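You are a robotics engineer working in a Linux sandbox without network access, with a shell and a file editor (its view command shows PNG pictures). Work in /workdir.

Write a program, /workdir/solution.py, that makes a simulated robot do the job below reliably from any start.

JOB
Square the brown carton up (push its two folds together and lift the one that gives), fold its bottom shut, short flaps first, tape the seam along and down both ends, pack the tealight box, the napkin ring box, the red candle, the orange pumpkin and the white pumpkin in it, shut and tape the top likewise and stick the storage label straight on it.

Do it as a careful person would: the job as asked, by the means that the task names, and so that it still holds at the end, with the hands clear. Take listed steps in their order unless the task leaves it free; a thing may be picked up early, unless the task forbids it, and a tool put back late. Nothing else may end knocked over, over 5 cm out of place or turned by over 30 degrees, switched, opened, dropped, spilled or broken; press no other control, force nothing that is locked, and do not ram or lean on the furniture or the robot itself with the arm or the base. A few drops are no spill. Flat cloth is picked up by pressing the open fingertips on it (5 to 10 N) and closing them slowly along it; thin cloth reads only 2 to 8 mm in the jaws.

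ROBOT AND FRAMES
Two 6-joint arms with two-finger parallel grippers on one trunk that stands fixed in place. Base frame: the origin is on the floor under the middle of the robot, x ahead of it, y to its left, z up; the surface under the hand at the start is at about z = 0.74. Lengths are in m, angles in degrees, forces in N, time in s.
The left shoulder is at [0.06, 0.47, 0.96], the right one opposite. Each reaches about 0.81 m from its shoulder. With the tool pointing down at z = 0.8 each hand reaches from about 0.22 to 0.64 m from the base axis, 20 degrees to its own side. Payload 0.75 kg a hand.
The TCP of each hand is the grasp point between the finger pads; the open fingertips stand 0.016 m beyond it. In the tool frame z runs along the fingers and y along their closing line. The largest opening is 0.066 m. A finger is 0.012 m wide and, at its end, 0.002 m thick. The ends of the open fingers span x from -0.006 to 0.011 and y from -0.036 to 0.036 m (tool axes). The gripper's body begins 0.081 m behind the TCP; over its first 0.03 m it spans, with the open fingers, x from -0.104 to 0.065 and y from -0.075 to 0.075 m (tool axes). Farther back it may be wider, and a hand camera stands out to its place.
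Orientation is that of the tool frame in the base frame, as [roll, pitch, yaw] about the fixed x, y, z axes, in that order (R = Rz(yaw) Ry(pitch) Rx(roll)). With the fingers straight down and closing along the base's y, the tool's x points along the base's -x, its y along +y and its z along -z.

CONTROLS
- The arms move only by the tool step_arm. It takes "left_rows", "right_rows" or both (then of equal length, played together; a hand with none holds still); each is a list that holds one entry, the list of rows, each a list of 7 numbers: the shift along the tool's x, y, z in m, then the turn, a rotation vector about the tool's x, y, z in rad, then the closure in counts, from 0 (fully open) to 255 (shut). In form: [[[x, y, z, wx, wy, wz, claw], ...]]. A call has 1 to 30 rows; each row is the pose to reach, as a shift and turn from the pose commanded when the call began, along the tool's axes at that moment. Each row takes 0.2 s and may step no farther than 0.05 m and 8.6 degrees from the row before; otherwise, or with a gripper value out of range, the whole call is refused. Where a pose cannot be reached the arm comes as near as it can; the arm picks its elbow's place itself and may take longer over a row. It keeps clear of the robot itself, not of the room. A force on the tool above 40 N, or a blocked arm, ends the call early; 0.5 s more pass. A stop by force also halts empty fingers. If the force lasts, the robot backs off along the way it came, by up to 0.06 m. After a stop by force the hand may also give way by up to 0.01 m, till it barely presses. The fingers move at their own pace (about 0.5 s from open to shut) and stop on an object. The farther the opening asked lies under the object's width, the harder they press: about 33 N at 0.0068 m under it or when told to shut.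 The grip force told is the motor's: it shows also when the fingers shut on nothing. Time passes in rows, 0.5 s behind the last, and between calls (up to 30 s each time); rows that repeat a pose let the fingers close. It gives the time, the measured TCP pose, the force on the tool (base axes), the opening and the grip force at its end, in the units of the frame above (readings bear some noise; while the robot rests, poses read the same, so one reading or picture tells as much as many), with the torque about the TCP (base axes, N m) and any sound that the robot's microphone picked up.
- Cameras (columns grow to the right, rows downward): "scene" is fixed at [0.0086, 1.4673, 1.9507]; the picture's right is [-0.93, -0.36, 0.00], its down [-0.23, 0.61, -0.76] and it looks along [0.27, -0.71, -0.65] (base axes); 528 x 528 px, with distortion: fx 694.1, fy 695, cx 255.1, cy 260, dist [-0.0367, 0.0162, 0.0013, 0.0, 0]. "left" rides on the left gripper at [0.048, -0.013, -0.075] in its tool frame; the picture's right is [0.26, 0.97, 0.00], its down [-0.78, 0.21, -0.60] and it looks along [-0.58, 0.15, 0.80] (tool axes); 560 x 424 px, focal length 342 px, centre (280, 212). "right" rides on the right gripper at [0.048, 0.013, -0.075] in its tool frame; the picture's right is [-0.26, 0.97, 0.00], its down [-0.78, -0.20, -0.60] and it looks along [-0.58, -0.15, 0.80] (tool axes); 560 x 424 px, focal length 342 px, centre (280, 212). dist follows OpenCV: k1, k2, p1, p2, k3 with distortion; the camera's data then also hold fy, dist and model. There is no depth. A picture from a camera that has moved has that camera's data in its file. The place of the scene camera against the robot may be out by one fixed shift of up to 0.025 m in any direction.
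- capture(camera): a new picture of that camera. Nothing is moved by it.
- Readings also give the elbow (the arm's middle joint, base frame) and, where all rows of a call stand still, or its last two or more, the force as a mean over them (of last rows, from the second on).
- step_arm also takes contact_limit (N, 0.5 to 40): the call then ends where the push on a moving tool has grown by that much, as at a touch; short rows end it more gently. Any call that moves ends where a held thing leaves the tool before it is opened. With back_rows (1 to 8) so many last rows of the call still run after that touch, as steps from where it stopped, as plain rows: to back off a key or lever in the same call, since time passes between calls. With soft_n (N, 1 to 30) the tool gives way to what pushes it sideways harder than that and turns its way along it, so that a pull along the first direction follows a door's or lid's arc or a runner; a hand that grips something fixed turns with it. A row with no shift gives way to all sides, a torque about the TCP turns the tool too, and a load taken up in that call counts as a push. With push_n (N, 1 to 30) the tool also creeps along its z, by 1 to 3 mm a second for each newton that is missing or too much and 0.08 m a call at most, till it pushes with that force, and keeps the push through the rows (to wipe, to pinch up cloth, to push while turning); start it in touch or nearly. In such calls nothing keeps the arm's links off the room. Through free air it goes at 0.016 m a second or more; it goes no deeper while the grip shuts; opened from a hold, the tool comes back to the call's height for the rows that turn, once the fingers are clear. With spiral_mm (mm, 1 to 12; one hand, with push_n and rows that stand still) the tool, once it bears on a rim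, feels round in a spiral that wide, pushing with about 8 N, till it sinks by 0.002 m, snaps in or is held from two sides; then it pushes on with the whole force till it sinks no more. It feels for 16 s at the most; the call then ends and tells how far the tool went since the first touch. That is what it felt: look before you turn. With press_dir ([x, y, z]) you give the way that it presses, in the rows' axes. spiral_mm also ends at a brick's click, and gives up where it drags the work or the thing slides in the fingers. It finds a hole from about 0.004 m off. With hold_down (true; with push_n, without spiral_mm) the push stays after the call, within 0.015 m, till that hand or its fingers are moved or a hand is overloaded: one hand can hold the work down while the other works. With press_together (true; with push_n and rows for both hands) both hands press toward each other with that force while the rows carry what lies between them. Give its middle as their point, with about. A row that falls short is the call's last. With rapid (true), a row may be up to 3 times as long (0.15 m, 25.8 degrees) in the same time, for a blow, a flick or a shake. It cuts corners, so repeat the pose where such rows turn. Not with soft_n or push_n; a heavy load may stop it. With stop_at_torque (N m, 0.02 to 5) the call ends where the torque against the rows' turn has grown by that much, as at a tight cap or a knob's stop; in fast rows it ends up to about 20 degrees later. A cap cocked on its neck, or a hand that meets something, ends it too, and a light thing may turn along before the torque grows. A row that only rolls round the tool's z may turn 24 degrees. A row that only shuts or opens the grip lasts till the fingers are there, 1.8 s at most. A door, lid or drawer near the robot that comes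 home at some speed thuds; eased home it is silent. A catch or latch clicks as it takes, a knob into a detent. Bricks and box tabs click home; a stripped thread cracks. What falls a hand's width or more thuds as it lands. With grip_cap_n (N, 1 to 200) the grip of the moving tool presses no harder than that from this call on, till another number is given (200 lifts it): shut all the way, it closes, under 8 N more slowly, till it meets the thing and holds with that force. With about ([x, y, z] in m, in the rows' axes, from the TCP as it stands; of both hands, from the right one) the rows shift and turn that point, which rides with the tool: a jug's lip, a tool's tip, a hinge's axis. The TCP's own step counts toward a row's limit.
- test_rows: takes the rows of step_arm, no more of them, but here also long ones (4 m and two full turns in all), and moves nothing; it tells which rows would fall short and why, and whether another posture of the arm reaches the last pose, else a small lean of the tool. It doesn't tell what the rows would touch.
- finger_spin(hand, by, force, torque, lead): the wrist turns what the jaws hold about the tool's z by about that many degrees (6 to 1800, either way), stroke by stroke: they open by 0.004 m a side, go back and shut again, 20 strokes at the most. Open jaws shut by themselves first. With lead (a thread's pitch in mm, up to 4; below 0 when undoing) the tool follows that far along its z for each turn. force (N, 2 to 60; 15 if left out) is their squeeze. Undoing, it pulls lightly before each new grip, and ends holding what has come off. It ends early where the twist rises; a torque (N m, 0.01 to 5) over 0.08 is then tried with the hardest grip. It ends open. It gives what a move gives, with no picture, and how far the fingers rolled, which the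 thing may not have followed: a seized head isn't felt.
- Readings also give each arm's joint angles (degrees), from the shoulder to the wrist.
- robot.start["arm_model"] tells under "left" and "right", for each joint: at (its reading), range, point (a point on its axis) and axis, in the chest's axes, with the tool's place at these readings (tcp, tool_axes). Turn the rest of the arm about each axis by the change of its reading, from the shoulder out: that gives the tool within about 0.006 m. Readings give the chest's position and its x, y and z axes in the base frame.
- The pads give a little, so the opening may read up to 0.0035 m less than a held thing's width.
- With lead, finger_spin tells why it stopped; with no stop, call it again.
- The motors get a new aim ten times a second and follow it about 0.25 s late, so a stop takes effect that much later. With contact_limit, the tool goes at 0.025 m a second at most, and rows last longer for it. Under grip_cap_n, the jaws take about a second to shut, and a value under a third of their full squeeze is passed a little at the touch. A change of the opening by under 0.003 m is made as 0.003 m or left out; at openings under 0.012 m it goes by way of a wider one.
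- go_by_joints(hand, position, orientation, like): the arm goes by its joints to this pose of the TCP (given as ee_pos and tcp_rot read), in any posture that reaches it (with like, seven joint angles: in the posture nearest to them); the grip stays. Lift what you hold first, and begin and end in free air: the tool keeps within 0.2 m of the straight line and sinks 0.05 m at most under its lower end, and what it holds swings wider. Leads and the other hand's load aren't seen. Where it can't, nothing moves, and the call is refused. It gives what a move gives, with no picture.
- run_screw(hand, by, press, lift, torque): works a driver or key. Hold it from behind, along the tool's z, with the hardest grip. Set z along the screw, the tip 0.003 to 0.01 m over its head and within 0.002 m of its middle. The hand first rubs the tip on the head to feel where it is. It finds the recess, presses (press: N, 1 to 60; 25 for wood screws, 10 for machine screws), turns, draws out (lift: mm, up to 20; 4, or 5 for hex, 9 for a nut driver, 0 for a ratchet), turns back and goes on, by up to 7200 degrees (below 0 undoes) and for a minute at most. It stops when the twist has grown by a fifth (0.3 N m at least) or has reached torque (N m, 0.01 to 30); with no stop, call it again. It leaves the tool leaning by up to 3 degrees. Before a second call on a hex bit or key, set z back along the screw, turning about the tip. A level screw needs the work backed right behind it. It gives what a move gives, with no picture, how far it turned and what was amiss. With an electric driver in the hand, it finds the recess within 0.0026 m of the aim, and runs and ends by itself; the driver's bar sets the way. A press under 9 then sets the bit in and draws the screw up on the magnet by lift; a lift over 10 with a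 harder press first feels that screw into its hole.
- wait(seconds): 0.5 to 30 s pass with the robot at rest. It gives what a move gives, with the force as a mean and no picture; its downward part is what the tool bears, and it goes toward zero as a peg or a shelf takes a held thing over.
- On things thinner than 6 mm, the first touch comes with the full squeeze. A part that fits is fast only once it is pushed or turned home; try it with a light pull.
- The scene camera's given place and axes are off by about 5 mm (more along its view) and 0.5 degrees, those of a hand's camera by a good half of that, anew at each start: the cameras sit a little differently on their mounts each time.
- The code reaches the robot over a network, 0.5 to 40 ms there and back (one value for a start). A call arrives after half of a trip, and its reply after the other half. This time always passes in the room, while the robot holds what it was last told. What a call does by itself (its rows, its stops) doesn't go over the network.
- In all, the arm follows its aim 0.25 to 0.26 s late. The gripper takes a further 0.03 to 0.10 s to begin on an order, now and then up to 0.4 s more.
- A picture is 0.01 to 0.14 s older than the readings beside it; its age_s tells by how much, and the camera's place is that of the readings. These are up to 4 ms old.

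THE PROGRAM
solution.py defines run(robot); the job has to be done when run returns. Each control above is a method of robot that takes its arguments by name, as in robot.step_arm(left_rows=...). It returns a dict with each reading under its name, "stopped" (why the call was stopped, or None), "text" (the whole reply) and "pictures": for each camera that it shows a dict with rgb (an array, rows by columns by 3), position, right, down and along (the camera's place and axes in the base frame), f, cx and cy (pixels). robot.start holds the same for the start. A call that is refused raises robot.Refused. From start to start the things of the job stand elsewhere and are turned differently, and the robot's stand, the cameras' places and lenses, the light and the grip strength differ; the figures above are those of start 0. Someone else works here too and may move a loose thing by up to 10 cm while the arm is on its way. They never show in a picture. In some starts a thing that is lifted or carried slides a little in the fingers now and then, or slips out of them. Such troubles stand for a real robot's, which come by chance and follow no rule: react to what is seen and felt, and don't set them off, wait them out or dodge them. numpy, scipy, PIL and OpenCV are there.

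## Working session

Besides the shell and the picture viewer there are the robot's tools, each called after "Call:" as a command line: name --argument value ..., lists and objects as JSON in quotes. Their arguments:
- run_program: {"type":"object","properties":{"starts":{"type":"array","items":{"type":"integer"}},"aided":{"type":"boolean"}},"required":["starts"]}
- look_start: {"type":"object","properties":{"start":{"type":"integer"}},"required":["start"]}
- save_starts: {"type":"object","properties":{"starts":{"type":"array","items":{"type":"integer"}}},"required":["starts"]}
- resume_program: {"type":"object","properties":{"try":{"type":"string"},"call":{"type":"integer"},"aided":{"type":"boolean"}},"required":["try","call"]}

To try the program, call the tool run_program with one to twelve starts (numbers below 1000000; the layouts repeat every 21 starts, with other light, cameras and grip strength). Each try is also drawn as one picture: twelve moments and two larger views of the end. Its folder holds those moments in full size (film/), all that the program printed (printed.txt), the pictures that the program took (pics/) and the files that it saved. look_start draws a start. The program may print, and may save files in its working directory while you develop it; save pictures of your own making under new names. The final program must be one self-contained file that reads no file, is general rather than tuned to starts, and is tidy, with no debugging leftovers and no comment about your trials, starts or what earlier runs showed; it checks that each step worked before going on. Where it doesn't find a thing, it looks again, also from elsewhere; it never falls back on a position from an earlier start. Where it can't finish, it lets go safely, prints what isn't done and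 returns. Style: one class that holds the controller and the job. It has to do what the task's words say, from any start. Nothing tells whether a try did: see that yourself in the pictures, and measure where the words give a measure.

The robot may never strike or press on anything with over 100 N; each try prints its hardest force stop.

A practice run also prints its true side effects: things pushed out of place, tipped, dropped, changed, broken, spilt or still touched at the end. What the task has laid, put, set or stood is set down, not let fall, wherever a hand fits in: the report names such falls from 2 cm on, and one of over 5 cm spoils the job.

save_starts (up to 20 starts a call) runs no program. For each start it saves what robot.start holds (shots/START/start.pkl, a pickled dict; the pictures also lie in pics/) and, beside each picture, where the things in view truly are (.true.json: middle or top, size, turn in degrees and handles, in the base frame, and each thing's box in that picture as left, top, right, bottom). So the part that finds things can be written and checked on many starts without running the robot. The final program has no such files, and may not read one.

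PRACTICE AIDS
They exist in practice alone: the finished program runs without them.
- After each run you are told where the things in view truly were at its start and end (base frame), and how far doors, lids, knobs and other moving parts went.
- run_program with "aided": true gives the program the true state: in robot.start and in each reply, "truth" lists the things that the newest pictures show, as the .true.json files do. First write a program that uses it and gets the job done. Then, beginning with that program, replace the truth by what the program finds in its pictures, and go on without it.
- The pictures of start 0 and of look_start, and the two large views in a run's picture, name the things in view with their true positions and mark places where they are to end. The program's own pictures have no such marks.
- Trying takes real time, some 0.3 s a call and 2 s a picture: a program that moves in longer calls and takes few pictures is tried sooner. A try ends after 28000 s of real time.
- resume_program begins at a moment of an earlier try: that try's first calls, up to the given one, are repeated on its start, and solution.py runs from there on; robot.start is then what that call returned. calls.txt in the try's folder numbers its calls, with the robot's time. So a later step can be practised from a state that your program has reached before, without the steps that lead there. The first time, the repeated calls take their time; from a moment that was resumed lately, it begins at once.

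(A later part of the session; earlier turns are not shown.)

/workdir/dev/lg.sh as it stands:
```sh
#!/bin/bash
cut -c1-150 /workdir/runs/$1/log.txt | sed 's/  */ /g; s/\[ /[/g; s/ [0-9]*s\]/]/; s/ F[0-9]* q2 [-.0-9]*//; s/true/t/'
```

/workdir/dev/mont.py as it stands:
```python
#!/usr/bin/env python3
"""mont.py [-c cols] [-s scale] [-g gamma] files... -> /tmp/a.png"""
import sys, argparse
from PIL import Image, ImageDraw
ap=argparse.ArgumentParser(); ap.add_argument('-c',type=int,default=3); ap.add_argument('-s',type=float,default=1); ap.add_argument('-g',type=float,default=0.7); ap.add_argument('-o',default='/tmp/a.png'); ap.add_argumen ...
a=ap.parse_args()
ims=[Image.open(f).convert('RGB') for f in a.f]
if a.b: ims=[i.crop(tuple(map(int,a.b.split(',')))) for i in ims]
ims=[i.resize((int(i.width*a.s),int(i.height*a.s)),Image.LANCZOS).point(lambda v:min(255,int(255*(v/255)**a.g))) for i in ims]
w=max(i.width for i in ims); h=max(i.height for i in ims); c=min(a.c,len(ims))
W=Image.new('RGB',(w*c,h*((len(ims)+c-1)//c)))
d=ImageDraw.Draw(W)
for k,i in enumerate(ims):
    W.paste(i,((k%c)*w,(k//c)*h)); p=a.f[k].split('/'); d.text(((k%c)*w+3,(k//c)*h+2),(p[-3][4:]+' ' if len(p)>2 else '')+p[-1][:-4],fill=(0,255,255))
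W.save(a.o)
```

View /tmp/a.png

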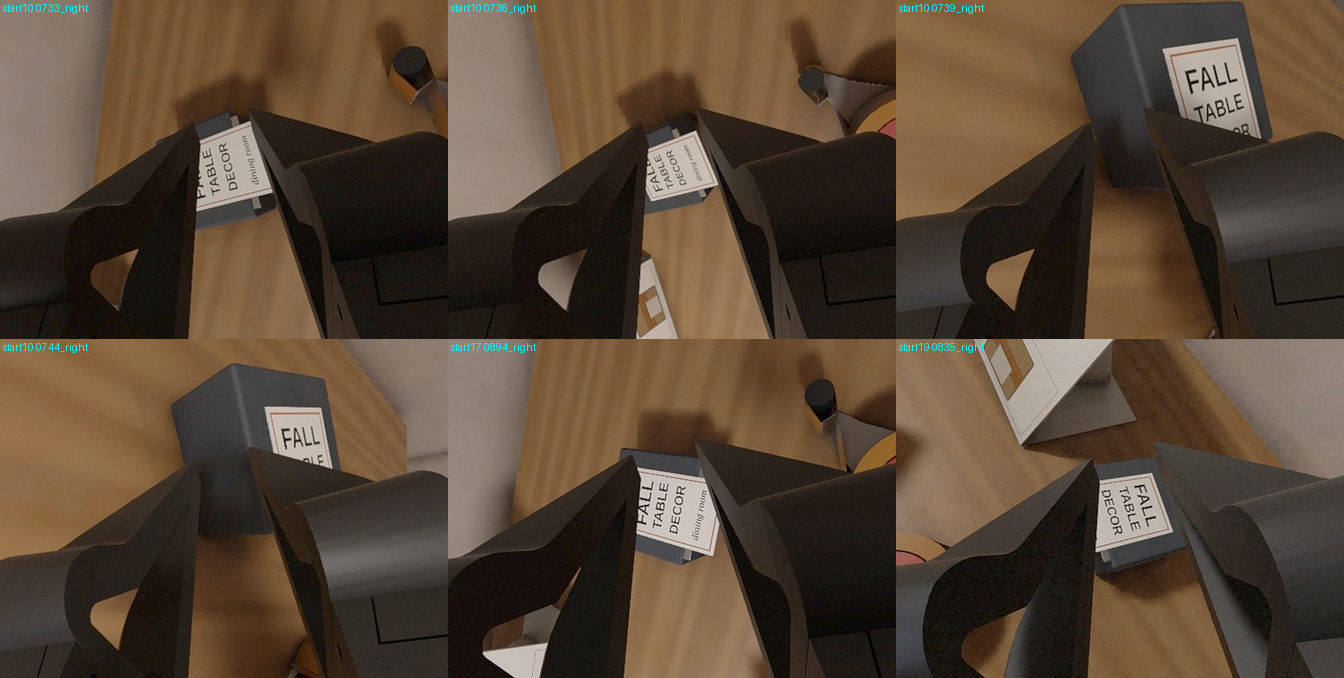

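```bash
cd /workdir; cat src/40_carton.py
```

```text
    # ---------------------------------------------------------------- the carton

    def see_carton(self, hands=HANDS, **doubts):
        """Look at the carton from two sides and bring its state up to date, also trying what a trouble may have made of it."""
        def best_of(states, **others):
            return max([self.fit_carton(views, state, **{**doubts, **others}) for state in states], key=lambda fit: fit[1])

        def moved(state, dx, dy, yaw):
            return altered(state, frame=pose(state.frame[:3, 3] + [dx, dy, 0], turn(Z, yaw) @ state.frame[:3, :3]))

        states, shifts = [self.carton, *self.guesses], np.linspace(-0.09, 0.09, 5)
        for bearings in ((-35, 25), (25, -25)):
            views = [self.view_of(hand, self.carton.frame[:3, 3] + 0.02 * Z, bearing, 50, 0.37) for hand, bearing in zip(hands, bearings)]
            carton, quality = best_of(states)
            for yaw in (0, 18, -18):
                if quality < (FAIR_FIT if yaw else GOOD_FIT):
                    carton, quality = best_of([carton, *[moved(*change, yaw) for change in itertools.product(states, shifts, shifts)]],
                                              shift=0.018, yaw=8)
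            for flap in np.eye(4) if self.troubles and np.max(doubts.get("flaps", 5)) > 4 else ():
                carton = best_of([carton, *[altered(carton, upper=np.where(flap, angle, carton.upper)) for angle in range(0, 100, 15)]],
                                 shift=0.002, yaw=0.5, flaps=1 + 5 * flap)[0]
            carton, quality = best_of([carton], shift=0.003, yaw=1)
            self.report_carton(carton, quality, views)
            if quality > FAIR_FIT:
                self.carton, self.guesses = carton, []
                return views
        raise Unfinished("the carton is not as it should be")

    def check_carton(self, *hands):
        """Make sure, from where the hands have got to, that the carton has not been moved meanwhile."""
        self.settle(*hands)
        views = [self.look(hand) for hand in hands]
        carton, quality = self.fit_carton(views, self.carton, 0.006, 1.5, 0, 2)
        self.say("check", hands, "q%.2f" % quality, (carton.frame - self.carton.frame)[:3, 3].round(3) * 1e3)
        if self.troubles < 2 and (quality < 0.15 or gap(carton.frame, self.carton.frame)[0] > 0.012):
            raise Unfinished("the carton is not where it was")

    def lies(self):
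        """Whether the carton lies on its side."""
        return self.carton.frame[2, 2] < 0.5

    def floor(self):
        """Frame on the table under the lower wall of the lying carton."""
        return self.carton.frame @ inverse(lying_carton(np.eye(4), self.carton.skew + 90).frame)

    @staticmethod
    def at_fold(floor, hand, point, lean=0):
        """Pose of a hand at a fold.

        The left bears on it with both fingertips; the right with one, while the other lies on top and sets its height.
        """
        rotation = turn(X, -24 - lean) @ aim(-Z, X) if hand == "left" else turn(X, 12 + lean) @ aim(-Z, Y)
        return floor @ at_tip(point, rotation, FOLD_TIP[hand])

    def plan_folds(self, floor):
        """Where along its folds the hands have most room to take the flat carton: that place, and their plans."""
        def reach_down(hand, along):
            return [self.at_fold(floor, hand, [along, FOLD[hand] - SIDE[hand] * 0.011, height]) for height in (0.1, 0)]

        found = []
        for along in (0, 0.02, -0.02, 0.04, -0.04):
            plans = {hand: self.best(hand, reach_down, [(hand, along * share)], self.room("table", "carton"), FOLD_JAWS[hand])
                     for hand, share in zip(HANDS, (0.4, 1))}
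            if all(plans.values()):
                found.append((min(0.008, *[plan.room for plan in plans.values()]) - abs(along) / 20, plans))
        return max(found, key=lambda entry: entry[0], default=(-1, None))

    def make_room(self):
        """Slide the flat carton a little if there is no room for the fingers beside its folds."""
        floor = self.floor()
        if self.plan_folds(floor)[0] > 0.001:
            return
        outline = block_points([-0.142, FOLD["right"], 0.01], [0.142, FOLD["left"], 0.01], 0.02)
        best = (-np.inf, None)
        for dx, dy, yaw in itertools.product((0, -0.03, 0.03), np.arange(-0.06, 0.061, 0.02), (0, -12, 12)):
            moved = floor @ pose([dx, dy - 0.085, 0], turn(Z, yaw)) @ pose([0, 0.085, 0])
            effort = (np.hypot(dx, dy) + abs(yaw) / 300) / 25
            if (0.008 - effort > best[0] and apply(moved, -0.085 * Y)[0] > self.table_edge + 0.1
                    and clearance(apply(moved, outline), self.room("table", "carton")) > 0.004):
                best = max(best, (self.plan_folds(moved)[0] - effort, moved), key=lambda entry: entry[0])
        if best[0] < self.plan_folds(floor)[0]:
            return

        def slide(hand, lean):
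            spot = np.array([0, -0.085 - 0.14 * SIDE[hand], 0.012])
            jaws = unit(np.cross(apply(inverse(floor), SHOULDER[hand]) - spot, Z))
            touch = at_tip(spot, turn(jaws, -lean) @ aim(-Z, jaws))
            return [pose(0.06 * Z) @ floor @ touch, floor @ touch, best[1] @ touch, pose(0.06 * Z) @ best[1] @ touch]

        paths = {hand: self.begin(hand, slide, [(hand, lean) for lean in (25, 40, 55)], self.room("table", "carton")).path
                 for hand in HANDS}
        for stage, force in ((1, 0), (1, 5), (2, 5), (2, 0), (3, 0)):
            self.move(0.04, pushes={hand: -force * Z for hand in HANDS}, **{hand: paths[hand][stage] for hand in HANDS})
        self.carton = lying_carton(best[1], 2)
        self.see_carton(skew=0, flaps=0)

    def square_up(self):
        """Push the folds together and lift the right one, then lead that one on past square, so that the walls stay square."""
        self.see_carton(skew=3 + 5 * bool(self.guesses), flaps=0)
        opened = self.carton.skew + 90
        if opened > 70:
            return
        if opened < 8:
            self.make_room()
        floor = self.floor()
        plans = self.plan_folds(floor)[1]
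        if not plans:
            raise Unfinished("the carton's folds are out of reach")
        level, inset = {hand: 0.003 for hand in HANDS}, 0.0
        inward = np.clip(floor[1, 3] + 0.01, 0.03, 0.17)

        def place(hand, y, z, lean=0):
            return self.at_fold(floor, hand, [plans[hand].option[1], y + SIDE[hand] * inset, level[hand] + z], lean)

        def beside(out, left, right):
            fold = -0.12 * Y - turn(X, -opened * (opened > 8)) @ [0, 0.17, 0]
            return {"left": place("left", FOLD["left"] + out, left), "right": place("right", fold[1] - out, fold[2] + right)}

        def squeeze(force, down=0.0):
            return {hand: SIDE[hand] * force * floor[:3, 1] - down * (hand == "left") * Z for hand in HANDS}

        def slack():
            meant, found = (np.subtract(*[apply(tool(hand), FOLD_TIP[hand]) for hand in HANDS]) for tool in (self.goal, self.tool))
            return np.linalg.norm(meant @ floor[:3, 1:3]) - np.linalg.norm(found @ floor[:3, 1:3])

        def bent(opening, tilt=0):
            corner = -np.interp(opening + tilt, [42, 104], [0.12, 0.12 + inward]) * Y
            left = corner + turn(X, tilt) @ [0, 0.24, 0] + np.interp(opening, [42, 55], [0, 0.005]) * Z
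            right = corner - turn(X, tilt - opening) @ [0, 0.171, 0] + 0.001 * Z
            return {"left": place("left", *left[1:], max(tilt / 3, opening - tilt - 62)),
                    "right": place("right", *right[1:], np.interp(opening, [0, 42, 55, 75], [0, 7, 7, 18]))}

        def bend(force, *stations):
            self.move(0.05, pushes=squeeze(force, np.interp(stations[-1][0], [20, 42, 55], [6, 3, 0])),
                      **{hand: [bent(*station)[hand] for station in stations] for hand in HANDS})
            self.st(f"bend {slack() * 1e3:.0f}")
            if not -0.014 < slack() < 0.02:
                raise Unfinished("the carton's fold " + ("slips from the fingers" if slack() > 0 else "does not give"))

        def lead(force, *openings):
            self.move(0.05, pushes={"right": -force * Z}, right=[pose(-0.004 * Z) @ bent(opening)["right"] for opening in openings])
            self.st(f"lead {openings[-1]}")

        for hand in HANDS:
            self.arms[hand].point, self.arms[hand].claw = FOLD_TIP[hand], closure(FOLD_JAWS[hand])
            self.travel(hand, plans[hand].posture)
        self.check_carton(*HANDS)
        self.guesses = [lying_carton(floor @ pose(-np.interp(angle, [10, 40], [0, inward]) * Y), angle) for angle in range(2, 90, 14)]
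        self.move(0.08, exact=True, **beside(0.011, 0.014, 0.017))
        feeling = HANDS if opened < 8 else ["left"]
        self.feel(-Z, 0.04, *feeling)
        level.update({hand: self.tip(hand)[2] - floor[2, 3] for hand in feeling})
        self.say("level", level); self.st("felt")
        self.move(0.02, **beside(0.011, 0.002, 0.003))
        self.move(0.02, **beside(0.0, 0.002, 0.003))
        for _ in range(2):
            self.move(0.01, pushes=squeeze(4, 5), **beside(0.0, 0.0, 0.003))
            inset += slack() / 2
            self.st(f"pinch {inset * 1e3:.1f}")
        if inset > 0.014:
            raise Unfinished("the fingers miss the carton's folds")
        for force, opening in ((4, 9), (8, 9), (12, 9), (12, 13), (9, 20), (6, 30), (4, 42)):
            if opening > opened:
                bend(force, [opening], [opening])
        bend(3, [max(55, opened)], (max(62, opened), 10), (75, 16))
        bend(2, (90, 14), (108, 11))
        self.press(right=-8 * Z)
        self.st("pressed")
        self.move(0.03, pushes={"left": 0 * Z}, left=self.shifted("left", floor[:3, :3] @ [0, 0.02, 0.005]))
        self.st("left off")
        self.move(left=self.shifted("left", floor[:3, :3] @ [0, 0.12, 0.06]))
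        lead(7, 110)
        lead(4, 120, 129)
        self.pause(7)
        lead(2, 120, 110, 97)
        lead(0, 88)
        self.move(right=self.shifted("right", floor[:3, :3] @ [0, -0.08, 0.04]))
        self.claw(1, right=OPEN)
        self.carton = lying_carton(floor @ pose(-inward * Y), 88)
        self.see_carton(skew=8, flaps=0)
        if abs(self.carton.skew) > 20:
            raise Unfinished("the carton does not stay square")

    def awkwardness(self, foot, *works):
        """How badly the carton stands on a place for clearing things and for the hands' reach, above all at some kinds of work."""
        beyond = [(np.linalg.norm(apply(foot, wrist) - SHOULDER[hand]) - reach) * (weight if kind in works else 0.1)
                  for kind, (hand, wrist, reach, weight) in FAR_WRISTS.items()]
        beyond += [1.5 * (0.045 - clearance(apply(foot, FOOTPRINT), self.room("table", "carton"))),
                   max(self.table_edge + 0.115, 0.35) - foot[0, 3]]
        yaw = np.degrees(np.arctan2(foot[1, 0], foot[0, 0]))
        return np.linalg.norm([*np.maximum(beyond, 0), (yaw - 35) / 1000, *(WORK_PLACE - foot[:2, 3]) / 30])

    def work_place(self, *works):
        """The best place on the table for the carton to stand on."""
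        def foot(place):
            return pose([*place[:2], TABLE], turn(Z, place[2]))

        best = np.array([*WORK_PLACE, 35])
        for step in (5, 3, 2, 1, 0.5):
            around = best + np.array(list(itertools.product((0, -step, step), repeat=3))) * [0.01, 0.01, 2]
            best = min(around, key=lambda place: self.awkwardness(foot(place), *works))
        self.say("work place", *best, self.awkwardness(foot(best), *works), "".join(w[0] for w in works))
        return foot(best)

    def arrange(self, *works):
        """Move the standing carton if there is a clearly better place for some kinds of work."""
        height = self.carton.frame[2, 3] - TABLE
        place = self.work_place(*works)
        gain = self.awkwardness(pose(-height * Z) @ self.carton.frame, *works) - self.awkwardness(place, *works)
        self.say("gain", works[0], gain)
        if gain > (0.008 if self.troubles else 0.03):
            if self.arms["right"].holds == GUN:
                self.return_gun()
            if self.carry_carton([place @ pose(height * Z, turn(Z, yaw)) for yaw in (0, -4, -8)], (0, -0.025, -0.045), height + 0.012, -0.003):
                self.see_carton(skew=1, flaps=2)

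    def carry_carton(self, ends, asides=(0.02, 0.035, 0.05, 0.005), height=0.195, room=-0.012):
        """Clamp the carton by its end walls and set it down in that one of some poses which leaves the hands most room.

        Tells whether there is room at all. The fingertips meet the walls nearly end on, for only their pads grip card.
        """
        start = self.carton.frame
        higher = pose(max(0, TABLE + 0.088 - start[2, 3]) * Z)

        def way(end):
            lifted, over = [pose((TABLE + height - frame[2, 3]) * Z) @ frame for frame in (start, end)]
            return [start, lifted, blend(lifted, over, 0.5), over, pose(0.012 * Z) @ end, pose(-0.001 * Z) @ end]

        def clamp(hand, end, aside, roll, lean):
            wall = inverse(start) @ higher @ wall_frame(self.carton, 2 + int(SIDE[hand]))
            touch = wall @ at_tip([CARD / 2, SIDE[hand] * aside, 0], turn(X, roll) @ turn(Y, lean) @ aim(-X, Y))
            return [start @ touch @ pose(-0.02 * Z), *[frame @ touch for frame in way(end)], end @ touch @ pose(-0.02 * Z)]

        def choices(hand, end, aside):
            return hand, clamp, list(itertools.product([hand], [end], [aside], range(-180, 180, 15), (9, -5))), self.room("carton")

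        best, paths = (room,), {}
        for rank, choice in enumerate(itertools.product(ends, asides)):
            if best[0] < 0.006 - rank / 8000:
                plans = [self.best(*choices(hand, *choice)) for hand in HANDS]
                best = max(best, (min(plan.room if plan else -1 for plan in plans) - rank / 8000, *choice), key=lambda entry: entry[0])
        if len(best) == 1:
            return False
        end, frames = best[1], way(best[1])

        def squeeze(frame, force):
            return {hand: SIDE[hand] * force * frame[:3, 1] for hand in HANDS}

        for hand in HANDS:
            self.arms[hand].point, self.arms[hand].claw = TIP * Z, OPEN
            paths[hand] = self.begin(*choices(hand, *best[1:])).path
        self.check_carton(*HANDS)
        self.move(0.04, **{hand: paths[hand][1] for hand in HANDS})
        self.guesses = [altered(self.carton, frame=end)]
        self.press(**squeeze(start, 5.5))
        for stage, frame in enumerate(frames[1:], 2):
            self.st("carry")
            if abs(np.linalg.norm(self.tip("left") - self.tip("right")) - 2 * HALF[1] - CARD) > 0.015:
                raise Unfinished("the carton is not between the hands")
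            self.move(0.06, 30, pushes=squeeze(frame, 5.5), **{hand: paths[hand][stage] for hand in HANDS})
        self.carton = self.guesses.pop()
        self.press(**squeeze(end, 0))
        self.move(0.05, **{hand: paths[hand][-1] for hand in HANDS})
        self.st("down")
        return True

    def stand_up(self):
        """Stand the lying carton at the work place with its bottom up."""
        if self.troubles:
            self.see_carton(skew=8, flaps=0)
        place = self.work_place("folding", "taping") @ pose((CREASE[0] + FLAP) * Z)
        if self.lies() and not self.carry_carton([place @ pose(rotation=turn(Z, yaw)) for yaw in (0, -3, -6, -9)]):
            raise Unfinished("the hands have no room to stand the carton up")

    def lay_down(self):
        """Lay the carton on its side again, so that the left hand can take it by a flap."""
        self.see_carton(skew=1, flaps=0)
        if self.lies():
            return
        self.arrange("folding")
        place, things = self.work_place(*FAR_WRISTS), self.room("table", "carton")
        outline = block_points([-0.07, -END, -CREASE[0] - FLAP], [-0.07, END, TOP], 0.02)
        ends = [pose([max(self.table_edge + 0.045, 0.3) + x, place[1, 3] + y, TABLE + HALF[0] + CARD / 2], turn(Z, yaw) @ turn(Y, -90))
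                for x, y, yaw in itertools.product((0, 0.03), (0, 0.03, -0.03, 0.06), (16, 22, 28))]
        if not self.carry_carton([end for end in ends if clearance(apply(end, outline), things) > 0.008
                                  and self.can(*self.ways_upright(pose(0.012 * X) @ end, place))]):
            raise Unfinished("the hands have no room to lay the carton down")

    def ways_upright(self, start, place):
        """The choices for taking the lying carton by its uppermost flap and setting it on a place."""
        flap = flap_frame(carton_at(np.eye(4), self.carton.skew), 0, 0, -1)
        end = place @ pose(TOP * Z, turn(Y, 180))
        over = end @ pose([-0.04, 0, -0.06])
        frames = [start, pose(0.03 * Z) @ blend(start, over, 0.25), over, end @ pose([-0.004, 0, -0.008]), end]

        def pinch(along, slant, jaws):
            grip = flap @ at_tip([0, -along, FLAP - 0.022], turn(X, slant) @ aim(-Z, jaws * X))
            return [start @ grip @ pose(-0.05 * Z), *[frame @ grip for frame in frames], end @ grip @ pose(-0.05 * Z)]

        spots = [(0, 30), (0.03, 33), (0.06, 33), (0.035, 42)]
        return "left", pinch, [(*spot, jaws) for spot in spots for jaws in (-1, 1)], self.room("carton")

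    def set_upright(self):
        """Set the lying carton on its taped bottom."""
        self.see_carton(skew=0, flaps=0)
        if not self.lies():
            return
        place = self.work_place(*FAR_WRISTS)
        path = self.begin(*self.ways_upright(self.carton.frame, place)).path
        self.check_carton("left")
        self.guesses = [carton_at(place @ pose(TOP * Z), lower=(90, 90, 90, 90))]
        self.move(0.06, exact=True, left=path[1])
        self.claw(6, 22, left=SHUT)
        self.st("pinched")
        if self.arms["left"].width < 0.001:
            raise Unfinished("the fingers miss the carton's flap")
        for tool in path[2:-1]:
            self.move(0.06, 30, left=tool)
            self.st("upright")
        self.settle("left")
        self.carton = self.guesses.pop()
        self.claw(3, 200, left=OPEN)
        self.move(left=path[-1])
        self.see_carton(skew=1)

    def fold_short_flaps(self):
        """Fold both short flaps at once, well past level, so that they stay nearly shut."""
        self.see_carton(skew=6)
        self.arrange("folding", "taping")
        square = carton_at(self.carton.frame @ pose(rotation=turn(Z, self.carton.skew / 2)))
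        first = self.carton.upper[1::2].min()
        angles = [first - 12, *np.linspace(first, 121, 7)]

        def flap(hand, angle):
            return flap_frame(square, 2 + int(SIDE[hand]), angle)

        def fold(hand, flattest):
            path = [at_tip(apply(flap(hand, angle), [np.interp(angle, [60, 110], [0.003, 0.0055]), 0, np.interp(angle, [60, 133], [0.06, 0.045])]),
                           flap(hand, 0)[:3, :3] @ turn(Y, np.interp(angle, [95 - flattest, 60, 90, 133], [flattest, 35, 30, 22])) @ aim(-Z, -Y))
                    for angle in angles]
            return [path[0] @ pose(-0.015 * Z), *path, pose(0.1 * Z) @ path[-1] @ pose(rotation=turn(Y, -15))]

        paths = {}
        for hand in HANDS:
            self.arms[hand].point, self.arms[hand].claw = TIP * Z, OPEN
            paths[hand] = self.begin(hand, fold, [(hand, 82), (hand, 76)]).path
        self.check_carton(*HANDS)
        self.move(0.08, exact=True, **{hand: paths[hand][1] for hand in HANDS})
        for stage, angle in enumerate(angles[1:], 2):
            self.move(0.045, pushes={hand: -min((angle - first) / 9, 4) * flap(hand, angle)[:3, 0] for hand in HANDS},
                      **{hand: paths[hand][stage] for hand in HANDS})
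            self.st(f"short {angle:.0f}")
        self.pause(9)
        self.move(0.08, pushes={hand: 0 * Z for hand in HANDS}, **{hand: paths[hand][-1] for hand in HANDS})
        self.carton = carton_at(square.frame, 0, (0, 78, 0, 78), self.carton.lower)
        self.see_carton(flaps=(3, 10, 3, 10))
        if self.carton.upper[1::2].min() < 65:
            raise Unfinished("the short flaps do not stay down")

    def fold_long_flaps(self):
        """Hold the short flaps down with one hand and fold the long ones over them by pressing on their corners."""
        carton = self.carton

        def wedge(lean):
            return [carton.frame @ at_tip([x, 0, CREASE[1] + z], turn(X, lean) @ turn(Y, tilt) @ aim(-Z, Y))
                    for x, z, tilt in ((-0.03, 0.125, -35), (0.002, 0.06, -18), (0.002, 0.03, -12), (0.002, -0.015, -10))]

        def on_corner(hand, side, skew, angle, above=0.0):
            end, aside = -SIDE[hand], -0.002 * side
            corner = apply(inverse(carton.frame) @ flap_frame(carton, side, angle), FLAP * Z) + [aside, 0.118 * end, above + 0.002]
            return carton.frame @ at_tip(corner, turn(Z, skew) @ turn(X, 18 * end) @ aim(-end * Y, -end * Z), FINGER_BACK * [1, end, 1])

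        def press(hand, side, skew):
            first = carton.upper[side]
            path = [on_corner(hand, side, skew, *stage) for stage in ((first, 0.04), (first,), (60,), (89,), (70,), (55,), (55, 0.035))]
            return [*path, path[-1] @ pose(-0.07 * Z)]

        def prepare(hand, side):
            self.arms[hand].claw, self.arms[hand].point = 250, FINGER_BACK * [1, -SIDE[hand], 1]
            plans[hand] = self.begin(hand, press, [(hand, side, skew) for skew in (0, -15, 15, -30, 30)], self.room("carton"), 0)
            self.move(0.08, exact=True, **{hand: on_corner(*plans[hand].option, carton.upper[side], 0.008)})

        def fold(hand, *angles):
            side = plans[hand].option[1]
            for angle in [angle for angle in angles if angle > carton.upper[side] - 8]:
                short = (self.tool(hand) - self.goal(hand))[2, 3]
                force = np.clip(200 * short - self.arms[hand].push[2], 4, 9) + 3 * (angle > 85) if angle > 30 else 5
                self.move(0.035, pushes={hand: -force * Z}, **{hand: on_corner(*plans[hand].option, angle)})
                carton.upper[side] = angle
                self.st(f"long {angle} {force:.1f}")

        def leave(hand):
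            self.move(0.06, pushes={hand: 0 * Z}, **{hand: plans[hand].path[-4:-2]})
            self.move(**{hand: plans[hand].path[-2:]})

        leans, plans = [(lean,) for lean in (0, 4, -4)], {}
        second = "right" if self.best("right", wedge, leans, ()) else "left"
        first = OTHER[second]
        hold = self.begin(second, wedge, leans).path
        self.check_carton(second)
        prepare(first, 0)
        self.move(0.08, exact=True, **{second: hold[1:3]})
        self.move(0.04, **{second: hold[3]})
        fold(first, 0, 15, 30, 45)
        self.move(0.08, **{second: hold[2::-1]})
        fold(first, 56, 67, 78, 89)
        prepare(second, 2)
        fold(second, 0, 15, 30, 36)
        leave(first)
        fold(second, 45, 56, 67, 78, 89)
        self.pause(14)
        leave(second)
        for arm in self.arms.values():
            arm.point, arm.claw = TIP * Z, OPEN
        carton.upper[:] = 52, 88, 52, 88
        self.see_carton(skew=1, flaps=(10, 2, 10, 2))
        if self.carton.upper[::2].min() < 35:
            raise Unfinished("the long flaps do not stay folded")
```

```bash
cd /workdir; cat src/60_pack.py; cd dev; grep -h "\] check" ../runs/095_start*/log.txt | awk '{print $(NF-3),$(NF-4),$(NF-5)}' | grep -o "q0\.[0-9]*" | sort | uniq -c | awk '{printf "%s:%s ",$2,$1}'; echo; for s in 11 13 18 19 20; do echo "== $s"; ./lg.sh 095_start$s | grep -B3 -A6 "TROUBLE.*pack.*not where" | grep -e check -e "carton q"; done
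```

```text
    # ---------------------------------------------------------------- packing

    @staticmethod
    def item_grip(pitch, yaw, tilt=0):
        """Tool pose about an item's middle: pitched about the jaws' line, and tilted along it."""
        side = turn(Z, yaw) @ turn(Y, tilt)
        return pose(side @ Z * (0.007 + abs(tilt) / 3000), side @ turn(X, -pitch) @ aim(-Z, X))

    def inside(self, frame):
        """Whether a thing lies within the carton's walls."""
        return (np.abs(apply(inverse(self.carton.frame), frame[:3, 3])) < (*HALF, CREASE[0])).all()

    def ways_in(self, name, grip):
        """The choices for lowering an item, held with a grip, into the carton.

        The hand leans across the carton, so that its rail stays in the middle while its fingers reach one of two rows.
        """
        points, half = apply(grip, SHAPES[name][0][1]), SHAPES[name][0][1].max(0)
        outline = [point * [1, 1, 0] for point in block_points(-half, half) if name not in ROUND or np.hypot(*point[:2]) < half[0] + 0.001]
        packed = self.contents()

        def held(row, pitch):
            return turn(Y, -23 * row) @ turn(X, -pitch) @ aim(-Z, X)

        def lower(level, row, y, pitch):
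            rotation = held(row, pitch)
            bottom = FLOOR + 0.002 + level - CREASE[0] - (points @ rotation.T)[:, 2].min()
            return [self.carton.frame @ pose([0.035 * row, along, z], turned) for along, z, turned in (
                (min(y, 0), 0.19, held(row, 35)), (y, 0.1, rotation), (y, bottom + 0.02, rotation), (y, bottom, rotation))]

        def choices(places):
            free = [(level, row, y) for level, row, y in places if clearance(
                apply(self.carton.frame @ pose([0.045 * row, y, level - 0.026], turn(Z, 90)), outline), packed) > -0.004]
            return "left", lower, [(*place, pitch) for place in free for pitch in (0, 10, 20, 25, 30, -6)
                                   if (held(place[1], pitch) @ grip[:3, 2])[2] > (0.86 if name in ROUND else 0.91)], packed + carton_solids(self.carton)[:8], 0.056

        usual = choices([(0, 1, y) for y in (0.06, 0.004, -0.054, -0.062)] if name in ROUND else [(0, -1, y) for y in (0.048, -0.05)])
        return usual if usual[2] else choices(itertools.product((0, 0.04), (-1, 1), np.arange(-0.07, 0.061, 0.01)))

    def ways_to_take(self, name):
        """The choices for taking an item squarely, with a grip that also fits into the carton."""
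        def take(*angles):
            grip = self.things[name] @ self.item_grip(*angles)
            return [grip @ pose(-0.06 * Z), grip, pose(0.06 * Z) @ grip]

        pitches = [pitch for pitch in (0, 10, 20, 30, 40) if self.can(*self.ways_in(name, inverse(self.item_grip(pitch, 90))))]
        if not pitches:
            raise Unfinished(f"no free place for the {name} is within reach")
        yaws = range(0, 360, 20) if name in ROUND else (90, -90)
        return "left", take, list(itertools.product(pitches, yaws)), self.room("table", name)

    def take_item(self, name, ways):
        """Grip an item in one of the ways that ways(name) gives, and tell the rest of that path."""
        self.arms["left"].claw, self.arms["left"].point = OPEN, TIP * Z
        path = self.come_to("left", name, lambda: self.begin(*ways(name))).path
        self.move(0.06, exact=True, left=path[1])
        self.grasp("left", name, 11)
        return path[2:]

    def ways_to_shift(self, name):
        """The choices for moving an item to a free spot near the left arm.

        A box that can only be gripped askew is not lifted, but turned on the table to point more toward that arm.
        """
        start, solids = self.things[name], self.room("table", name)
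        spots = [np.array([x, y, start[2, 3]]) for x in np.arange(self.table_edge + 0.07, 0.64, 0.03) for y in np.arange(0.17, 0.55, 0.03)]
        spots = [spot for spot in spots if np.linalg.norm(spot - SHOULDER["left"]) < 0.61 and clearance(spot[None], solids, 0.1) > 0.06]
        spots.sort(key=lambda spot: abs(np.linalg.norm(spot - start[:3, 3]) - 0.08))

        def shift(angles, spot=start[:3, 3], lift=0.001, yaw=0):
            grip = start @ self.item_grip(*angles)
            end = pose(spot, turn(Z, yaw)) @ pose(-start[:3, 3]) @ grip
            return [grip @ pose(-0.06 * Z), grip, pose(lift * Z) @ grip, pose(lift * Z) @ end, end]

        grips = itertools.product((0, 20, 30, 40), range(0, 360, 10), (0,) if name in ROUND else (0, 12, -12, 22, -22))
        askew = {grip: np.hypot(grip[1] % 180 - 90, grip[2]) * (name not in ROUND) for grip in grips}
        angles, = self.plan("left", shift, [(grip,) for grip in sorted(askew, key=askew.get) if askew[grip] < 38], solids).option
        if askew[angles] < 13:
            return "left", shift, [(angles, spot, lift) for lift in (0.048, 0.002) for spot in spots[:10]], solids
        home = apply(inverse(start), SHOULDER["left"])
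        yaw = np.degrees(np.arctan(home[1] / home[0]))
        return "left", shift, [(angles, start[:3, 3], 0.001, share * by) for share in (0.8, 0.5) for by in (yaw, yaw - np.copysign(180, yaw))], solids

    def shift_item(self, name):
        self.move(0.08, exact=True, left=self.take_item(name, self.ways_to_shift))
        self.release("left")
        self.move(left=self.goal("left") @ pose(-0.06 * Z))

    def clear_way(self):
        """Bring items aside that the standing carton would cut off from the left hand."""
        if self.arms["left"].holds:
            self.set_down("left")
        for name in 2 * ITEMS:
            way = np.linspace(SHOULDER["left"][:2], self.things[name][:2, 3])
            if np.linalg.norm(way - WORK_PLACE, axis=1).min() < 0.16:
                self.shift_item(name)

    def look_inside(self, name, near, within):
        """Look down into the open carton, bring its place up to date and tell whether an item shows in it, if only in the shade."""
        view = self.view_of("left", apply(self.carton.frame, -0.04 * Z), 0, 80, 0.36)
        carton, quality = self.fit_carton([view], self.carton, 0.005, 2, 0, 2)
        self.report_carton(carton, quality, [view])
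        if quality < FAIR_FIT or gap(carton.frame, self.carton.frame)[0] > 0.004:
            self.see_carton(("left", "left"), skew=0)
        return any(self.recognise(name, [picture], near, within) and self.inside(self.things[name])
                   for picture in (view, altered(view, rgb=cv2.convertScaleAbs(view.rgb, alpha=2.2), tints=None)))

    def pack(self, name):
        """Take an item from the table and set it down in a free place in the carton."""
        arm = self.arms["left"]
        if arm.holds and (self.troubles > 1 or not self.can(*self.ways_in(name, arm.grip))):
            self.set_down("left")
        if not arm.holds:
            if self.troubles and self.look_inside(name, self.carton.frame, 0.14):
                return self.note_packed(name)
            self.arrange("packing")
            self.rest("right")
            for _ in range(3):
                if self.can(*self.ways_to_take(name)):
                    break
                self.shift_item(name)
            self.move(0.08, left=self.take_item(name, self.ways_to_take))
        plan = self.begin(*self.ways_in(name, arm.grip))
        path, row = plan.path, plan.option[1]
        self.check_carton("left")
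        for tool in path[1:]:
            self.move(0.07, 30, exact=tool is not path[-1], left=tool)
            self.st("in", "l")
        if arm.width < ITEM_WIDTH[0]:
            raise Unfinished(f"the {name} is no longer in the hand")
        self.release("left", min(arm.width + 0.013, 0.064))
        self.things[name] = pose(0.008 * row * self.carton.frame[:3, 0]) @ self.things[name]
        self.move(0.08, 30, left=path[-2::-1])
        self.look_inside(name, self.things[name], 0.025)
        self.note_packed(name)

    def note_packed(self, name):
        self.packed[name] = inverse(self.carton.frame) @ self.things.pop(name)
q0.12:1 q0.16:1 q0.20:1 q0.21:1 q0.22:1 q0.23:2 q0.24:1 q0.25:3 q0.26:3 q0.27:10 q0.28:1 q0.29:6 q0.30:5 q0.31:7 q0.32:6 q0.33:4 q0.34:5 q0.35:1 q0.36:4 q0.37:3 q0.39:2 q0.42:2 q0.43:1 q0.44:3 q0.46:4 q0.47:5 q0.48:7 q0.49:2 q0.50:2 q0.51:3 q0.52:6 q0.53:8 q0.54:5 q0.55:5 q0.56:6 q0.57:2 q0.58:3 q0.59:3 q0.60:9 q0.61:12 q0.62:4 q0.63:4 q0.64:8 q0.65:4 q0.66:2 q0.67:5 q0.68:4 q0.69:3 q0.70:3 q0.73:1 q0.75:4 q0.76:1 q0.80:2 
== 11
[535] check ('left',) q0.36 [15. -13. -2.]
[535] TROUBLE 1 pack_white the carton is not where it was @ pack:2122 check_carton:1297
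[546] check ('left',) q0.32 [11. -7. 0.]
[546] TROUBLE 2 pack_white the carton is not where it was @ pack:2122 check_carton:1297
[561] carton q0.61 err [4. 2. 3.] y-0.0 skew 0.8 [2. -1. 0. 1.]
== 13
[378] check ('left',) q0.27 [12. -11. -1.]
[378] TROUBLE 1 pack_tealight the carton is not where it was @ pack:2122 check_carton:1297
[392] check ('left',) q0.31 [8. -7. 1.]
[418] check ('left',) q0.16 [1. -13. 5.]
[418] TROUBLE 2 pack_napkin the carton is not where it was @ pack:2122 check_carton:1297
[432] check ('left',) q0.12 [0. -7. 5.]
[432] TROUBLE 3 pack_napkin the carton is not where it was @ pack:2122 check_carton:1297
[447] carton q0.63 err [-0. 4. 2.] y0.0 skew 2.5 [1. 1. -0. -1.]
== 18
[554] check ('left',) q0.27 [5. -10. 5.]
[554] TROUBLE 6 pack_orange the carton is not where it was @ pack:2122 check_carton:1297
[565] check ('left',) q0.26 [4. -12. 5.]
[565] TROUBLE 7 pack_orange the carton is not where it was @ pack:2122 check_carton:1297
[580] carton q0.60 err [1. 1. 0.] y-0.2 skew 2.2 [3. -2. -0. 0.]
== 19
[480] check ('left',) q0.25 [-10. -9. -2.]
[480] TROUBLE 3 pack_napkin the carton is not where it was @ pack:2122 check_carton:1297
[492] check ('left',) q0.24 [-6. -5. 1.]
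[588] check ('left',) q0.33 [18. -15. 1.]
[588] TROUBLE 4 pack_white the carton is not where it was @ pack:2122 check_carton:1297
[599] check ('left',) q0.27 [0. -2. 1.]
== 20
[409] check ('left',) q0.25 [-12. -11. -2.]
[409] TROUBLE 1 pack_napkin the carton is not where it was @ pack:2122 check_carton:1297
[420] check ('left',) q0.29 [-7. -4. -2.]
```

```bash
cd /workdir/dev; R=../runs; python mont.py -c 3 -s 0.8 $R/095_start11/v/0535_left.jpg $R/095_start13/v/0378_left.jpg $R/095_start13/v/0418_left.jpg $R/095_start18/v/0554_left.jpg $R/095_start19/v/0480_left.jpg $R/095_start20/v/0409_left.jpg
```

```text
(no output)
```

View /tmp/a.png

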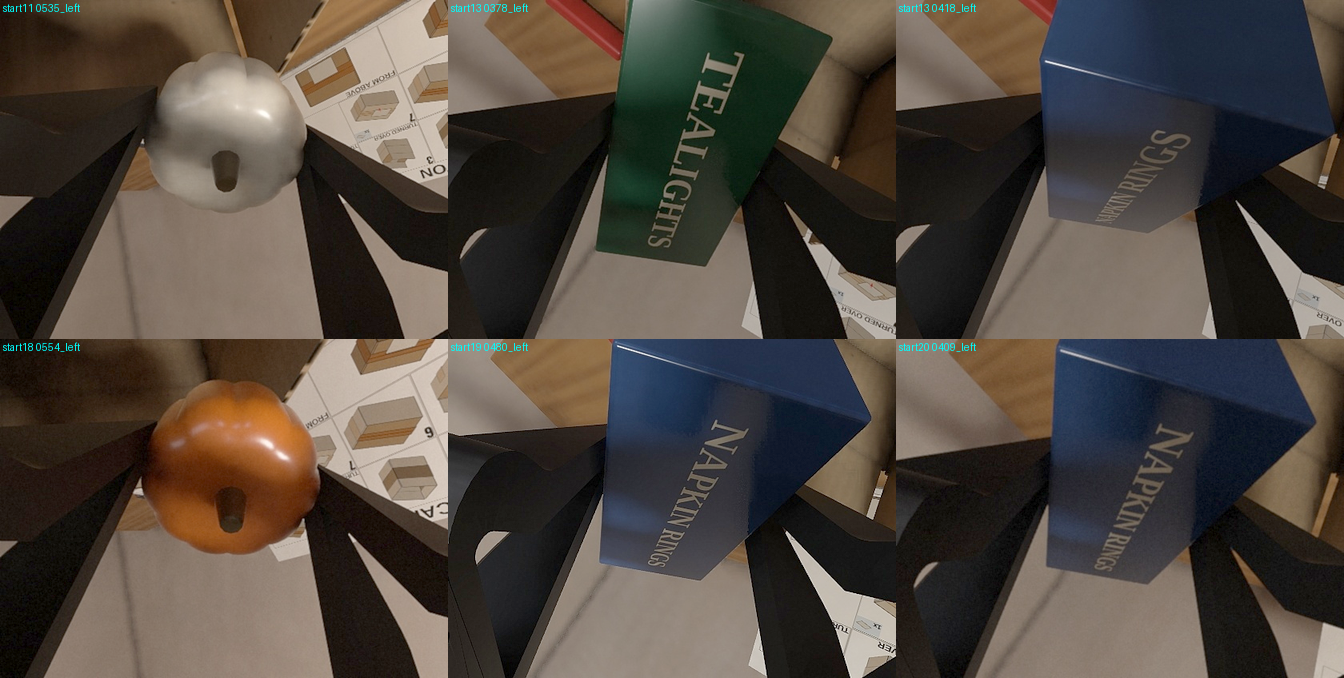

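```bash
cd /workdir/dev; ./lg.sh 095_start18 | sed -n '/STEP square_up/,/STEP fold_long/p' | cut -c1-125 | grep -v -e MARK -e "work place" | head -110
```

```text
[40] STEP square_up
[46] carton q0.53 err [2. 2. -2.] y0.0 skew -88.0 [0. 0. 0. 0.]
[46] rw=2.0 
[51] check ('left', 'right') q0.57 [-0. -3. -2.]
[66] level {'left': np.float64(0.005836400662970753), 'right': np.float64(0.0026539882477254473)}
[66] felt rw=2.0 C(398 -46 746 y-103 t2) |l e0,-2,7 F-1.7,1.9,5 w65.1 |r e2,1,5 F-2.0,-1.6,7 w24.1
[69] pinch 2.3 rw=2.0 C(400 -44 746 y-104 t2) |l e-2,-3,0 F1.2,3.4,4 w66.1 |r e0,1,0 F-0.9,-3.6,-4 w25.2
[70] pinch 2.6 rw=2.0 C(400 -44 746 y-104 t2) |l e-1,-1,0 F1.5,3.5,7 w66.1 |r e0,0,0 F-1.0,-4.3,-6 w25.2
[71] bend -0 rw=2.0 C(400 -44 753 y-104 t2) |l e-1,0,0 F1.2,3.9,9 w66.1 |r e-1,-1,-1 F-0.4,-3.3,-14 w25.5
[72] bend -0 rw=2.0 C(400 -44 752 y-104 t2) |l e-1,0,0 F2.1,7.7,2 w66.1 |r e-1,0,-1 F-1.1,-6.9,-10 w25.9
[73] bend 2 rw=10.1 C(399 -44 745 y-104 t2) |l e-1,0,0 F1.6,8.3,-2 w66.1 |r e-3,2,-1 F-2.1,-9.6,-14 w26.6
[74] bend 1 rw=13.8 C(400 -44 745 y-104 t2) |l e-1,0,0 F1.6,8.3,-4 w66.1 |r e-3,2,-2 F-0.9,-8.8,-20 w27.3
[75] bend 1 rw=21.1 C(400 -44 746 y-104 t2) |l e-1,0,0 F1.4,8.5,-3 w66.1 |r e-1,1,-1 F0.2,-6.7,-17 w26.2
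[76] bend 0 rw=31.8 C(400 -45 746 y-104 t2) |l e-1,-1,0 F1.3,6.1,-4 w65.8 |r e1,0,0 F0.4,-4.8,-12 w25.5
[77] bend 0 rw=44.3 C(401 -46 746 y-104 t2) |l e-1,-1,0 F0.7,4.4,-1 w65.5 |r e2,-1,1 F0.7,-3.3,-9 w25.2
[78] bend 4 rw=78.7 C(393 -73 780 y-104 t19) |l e-3,-2,-2 F0.8,2.7,-4 w66.1 |r e0,2,1 F-0.3,-1.2,-6 w24.8
[79] bend 7 rw=113.2 C(388 -80 770 y-103 t13) |l e-7,-5,0 F-0.2,0.9,-3 w66.1 |r e-1,3,1 F-1.1,-2.0,5 w24.5
[80] pressed rw=113.2 C(388 -80 769 y-103 t13) |l e-8,-5,-1 F0.1,0.6,-2 w66.1 |r e-1,2,-1 F0.5,1.1,5 w23.8
[81] left off rw=104.0 C(388 -90 742 y-104 t0) |l e-1,0,-1 F0.9,-0.9,2 w66.1 |r e-1,2,-3 F0.7,1.2,3 w24.1
[83] lead 110 rw=116.6 C(388 -90 742 y-104 t0) |l e0,-1,-1 F1.4,-1.0,2 w66.1 |r e-1,-1,-3 F-0.1,-0.2,7 w23.8
[84] lead 129 rw=134.7 C(389 -87 742 y-104 t0) |l e0,-1,-1 F1.4,-1.0,2 w66.1 |r e-2,-3,-6 F-0.3,-0.8,-3 w24.5
[86] lead 97 rw=104.2 C(389 -87 742 y-104 t0) |l e0,-1,-1 F1.4,-1.0,2 w66.1 |r e-2,2,1 F0.5,1.7,-3 w24.1
[87] lead 88 rw=96.9 C(389 -87 742 y-104 t0) |l e0,-1,-1 F1.4,-1.0,2 w66.1 |r e-1,3,3 F-0.7,0.7,-2 w24.1
[95] carton q0.50 err [9. 41. 6.] y0.0 skew -26.2 [0. 0. 0. 0.]
[95] rw=91.2 
[95] TROUBLE 1 square_up the carton does not stay square @ square_up:1443
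[108] carton q0.46 err [8. 27. 2.] y0.2 skew -17.5 [0. 0. 0. 0.]
[108] rw=91.2 
[109] STEP stand_up
[109] plan left clamp ['left', 0.02, -180, 9] 38
[110] plan right clamp ['right', 0.02, 75, 9] 16
[110] route right 107 7 [0.05 0.0189 0.05 0.05 0.05 0.05 ]
[113] check ('left', 'right') q0.47 [11. 6. -3.]
[113] TROUBLE 2 stand_up the carton is not where it was @ stand_up:1533 carry_carton:1513 check_carton:1297
[129] carton q0.51 err [10. 34. 5.] y-0.3 skew -22.1 [0. 0. 0. 0.]
[129] rw=91.2 C(389 -86 742 y-104 t0)
[129] plan left clamp ['left', 0.035, -180, 9] 50
[130] plan right clamp ['right', 0.035, 75, 9] 16
[133] check ('left', 'right') q0.43 [10. 5. -4.]
[133] TROUBLE 3 stand_up the carton is not where it was @ stand_up:1533 carry_carton:1513 check_carton:1297
[148] carton q0.47 err [9. 30. 3.] y-0.6 skew -19.5 [0. 0. 0. 0.]
[148] rw=91.2 C(389 -86 742 y-104 t0)
[148] plan left clamp ['left', 0.02, -180, 9] 42
[149] plan right clamp ['right', 0.02, 90, 9] 21
[152] check ('left', 'right') q0.48 [6. 6. -4.]
[154] carry rw=69.4 C(405 -25 745 y-105 t1) |l e0,-3,1 F2.0,4.3,2 w66.1 |r e0,1,-2 F-0.9,-4.9,-1 w66.1
[155] carry rw=75.7 C(402 -26 742 y-105 t0) |l e-25,-21,2 F0.6,-0.4,0 w66.1 |r e-8,9,-2 F-1.7,-2.0,-1 w66.1
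[155] TROUBLE 4 stand_up the carton is not between the hands @ stand_up:1533 carry_carton:1520
[170] carton q0.47 err [1. 1. -1.] y-0.3 skew -14.7 [0. 0. 0. 0.]
[170] rw=75.7 
[170] plan left clamp ['left', 0.02, -180, 9] 29
[171] plan right clamp ['right', 0.02, 105, 9] 22
[174] check ('left', 'right') q0.60 [4. -0. -3.]
[176] carry rw=75.6 |l e0,0,0 F1.0,5.9,1 w65.8 |r e0,0,0 F-1.1,-5.0,0 w66.1
[177] carry rw=76.2 |l e-1,0,-1 F1.3,5.6,2 w65.8 |r e-1,1,-2 F-0.8,-4.7,-1 w66.1
[178] carry rw=75.4 |l e1,1,-2 F-4.6,10.5,-2 w65.8 |r e-1,2,0 F3.2,-2.7,1 w66.1
[179] carry rw=75.6 |l e0,1,-2 F-13.9,22.4,3 w65.8 |r e-1,0,0 F2.6,-5.0,-1 w66.1
[180] carry rw=75.4 |l e-1,1,-3 F-13.1,20.9,3 w65.8 |r e-1,1,0 F1.9,-5.3,0 w66.1
[183] down rw=75.4 |l e-1,-1,-1 F5.6,-9.5,-2 w66.1 |r e0,0,0 F1.1,1.0,1 w66.1
[184] STEP fold_short_flaps
[190] carton q0.60 err [2. 2. -1.] y0.5 skew -15.1 [1. 1. -1. -1.]
[190] rw=75.4 C(281 -86 881 y-55 t90)
[190] gain folding -0.0001
[190] plan left fold ['left', 82] 50
[191] plan right fold ['right', 82] 50
[194] check ('left', 'right') q0.75 [-3. -1. -4.]
[198] short -1 |l e0,1,0 F-1.6,2.8,0 w66.1 |r e1,-1,0 F-0.8,-0.9,-0 w66.1
[199] short 19 lbf=14.1 rbf=13.7 |l e-2,0,1 F-2.7,4.5,3 w66.1 |r e3,-3,0 F2.1,-2.0,3 w65.8
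[200] short 40 bbf=-3.4 fbf=-3.8 lbf=36.7 rbf=34.4 |l e-2,-1,-2 F-2.2,3.7,4 w65.8 |r e4,-3,1 F2.3,-2.9,3 w65.8
[201] short 60 bbf=-7.3 fbf=-8.4 lbf=53.4 rbf=50.2 |l e-2,-1,1 F-0.4,0.0,2 w66.1 |r e6,-5,6 F1.2,-3.4,8 w66.1
[202] short 80 bbf=-12.7 btf=1.5 fbf=-11.7 lbf=62.4 rbf=63.8 |l e1,0,13 F-2.5,4.5,10 w66.1 |r e6,-3,14 F-0.3,-3.4,20 w66.1
[203] short 101 bbf=-16.3 btf=3.2 fbf=-12.6 lbf=68.3 rbf=72.0 |l e7,-2,26 F-2.7,5.9,17 w66.1 |r e5,2,25 F-1.7,-2.7,35 w66.1
[204] short 121 bbf=-5.2 btf=0.7 fbf=-2.1 lbf=80.6 rbf=124.4 |l e9,-4,30 F-2.7,5.7,20 w66.1 |r e4,-2,1 F0.1,1.8,12 w66.1
[212] carton q0.58 err [2. 2. -0.] y-0.1 skew -2.3 [-3. 50. -3. 81.]
[212] bbf=-3.2 fbf=-1.5 lbf=48.4 rbf=78.7 rw=87.2 C(289 -106 881 y-56 t90)
[212] TROUBLE 5 fold_short_flaps the short flaps do not stay down @ fold_short_flaps:1619
[225] carton q0.56 err [0. 1. -1.] y-0.0 skew -2.5 [-3. 49. -1. 78.]
[225] bbf=-3.2 fbf=-1.5 ftf=1.6 lbf=48.4 rbf=78.7 rw=87.2 C(289 -106 881 y-56 t90)
[225] gain folding 0.0013
[225] plan left fold ['left', 82] 50
[226] plan right fold ['right', 82] 50
[229] check ('left', 'right') q0.61 [0. -1. -1.]
[231] short 49 bbf=-3.2 fbf=-1.5 ftf=1.6 lbf=48.4 rbf=78.7 rw=87.2 C(289 -106 881 y-56 t90) |l e0,0,0 F-2.8,4.4,6 w66.1 |r e0
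[232] short 61 bbf=-3.2 fbf=-1.5 ftf=1.5 lbf=57.6 rbf=78.7 rw=87.3 C(289 -106 881 y-56 t90) |l e-1,0,1 F1.2,-2.7,-0 w66.1 |r 
[233] short 73 bbf=-3.2 fbf=-1.5 ftf=1.5 lbf=71.7 rbf=78.7 rw=87.3 C(290 -106 881 y-56 t90) |l e0,-1,0 F-0.1,-0.3,2 w66.1 |r 
[234] short 85 bbf=-3.2 fbf=-1.5 ftf=1.0 lbf=85.8 rw=87.7 C(291 -106 881 y-56 t90) |l e1,0,-1 F-0.9,1.4,5 w66.1 |r e-2,2,-3 F
[235] short 97 bbf=-3.2 fbf=-1.5 ftf=1.0 lbf=97.8 rbf=101.7 rw=87.7 C(291 -106 881 y-56 t90) |l e1,0,0 F0.3,-0.6,5 w66.1 |r e
[236] short 109 bbf=-3.2 fbf=-1.5 ftf=1.0 lbf=113.2 rbf=115.1 rw=87.7 C(290 -106 881 y-56 t90) |l e0,1,-1 F-0.1,0.2,5 w66.1 |
[237] short 121 bbf=-3.2 fbf=-1.5 ftf=1.0 lbf=123.6 rbf=130.8 rw=87.7 C(290 -106 881 y-56 t90) |l e1,1,2 F-0.3,0.7,7 w66.1 |r
[245] carton q0.59 err [1. 2. -1.] y-0.1 skew -1.7 [-3. 74. -3. 81.]
[245] bbf=-3.2 fbf=-1.5 ftf=1.0 lbf=74.9 rbf=79.9 rw=87.7 C(290 -106 881 y-56 t90)
[246] STEP fold_long_flaps
```

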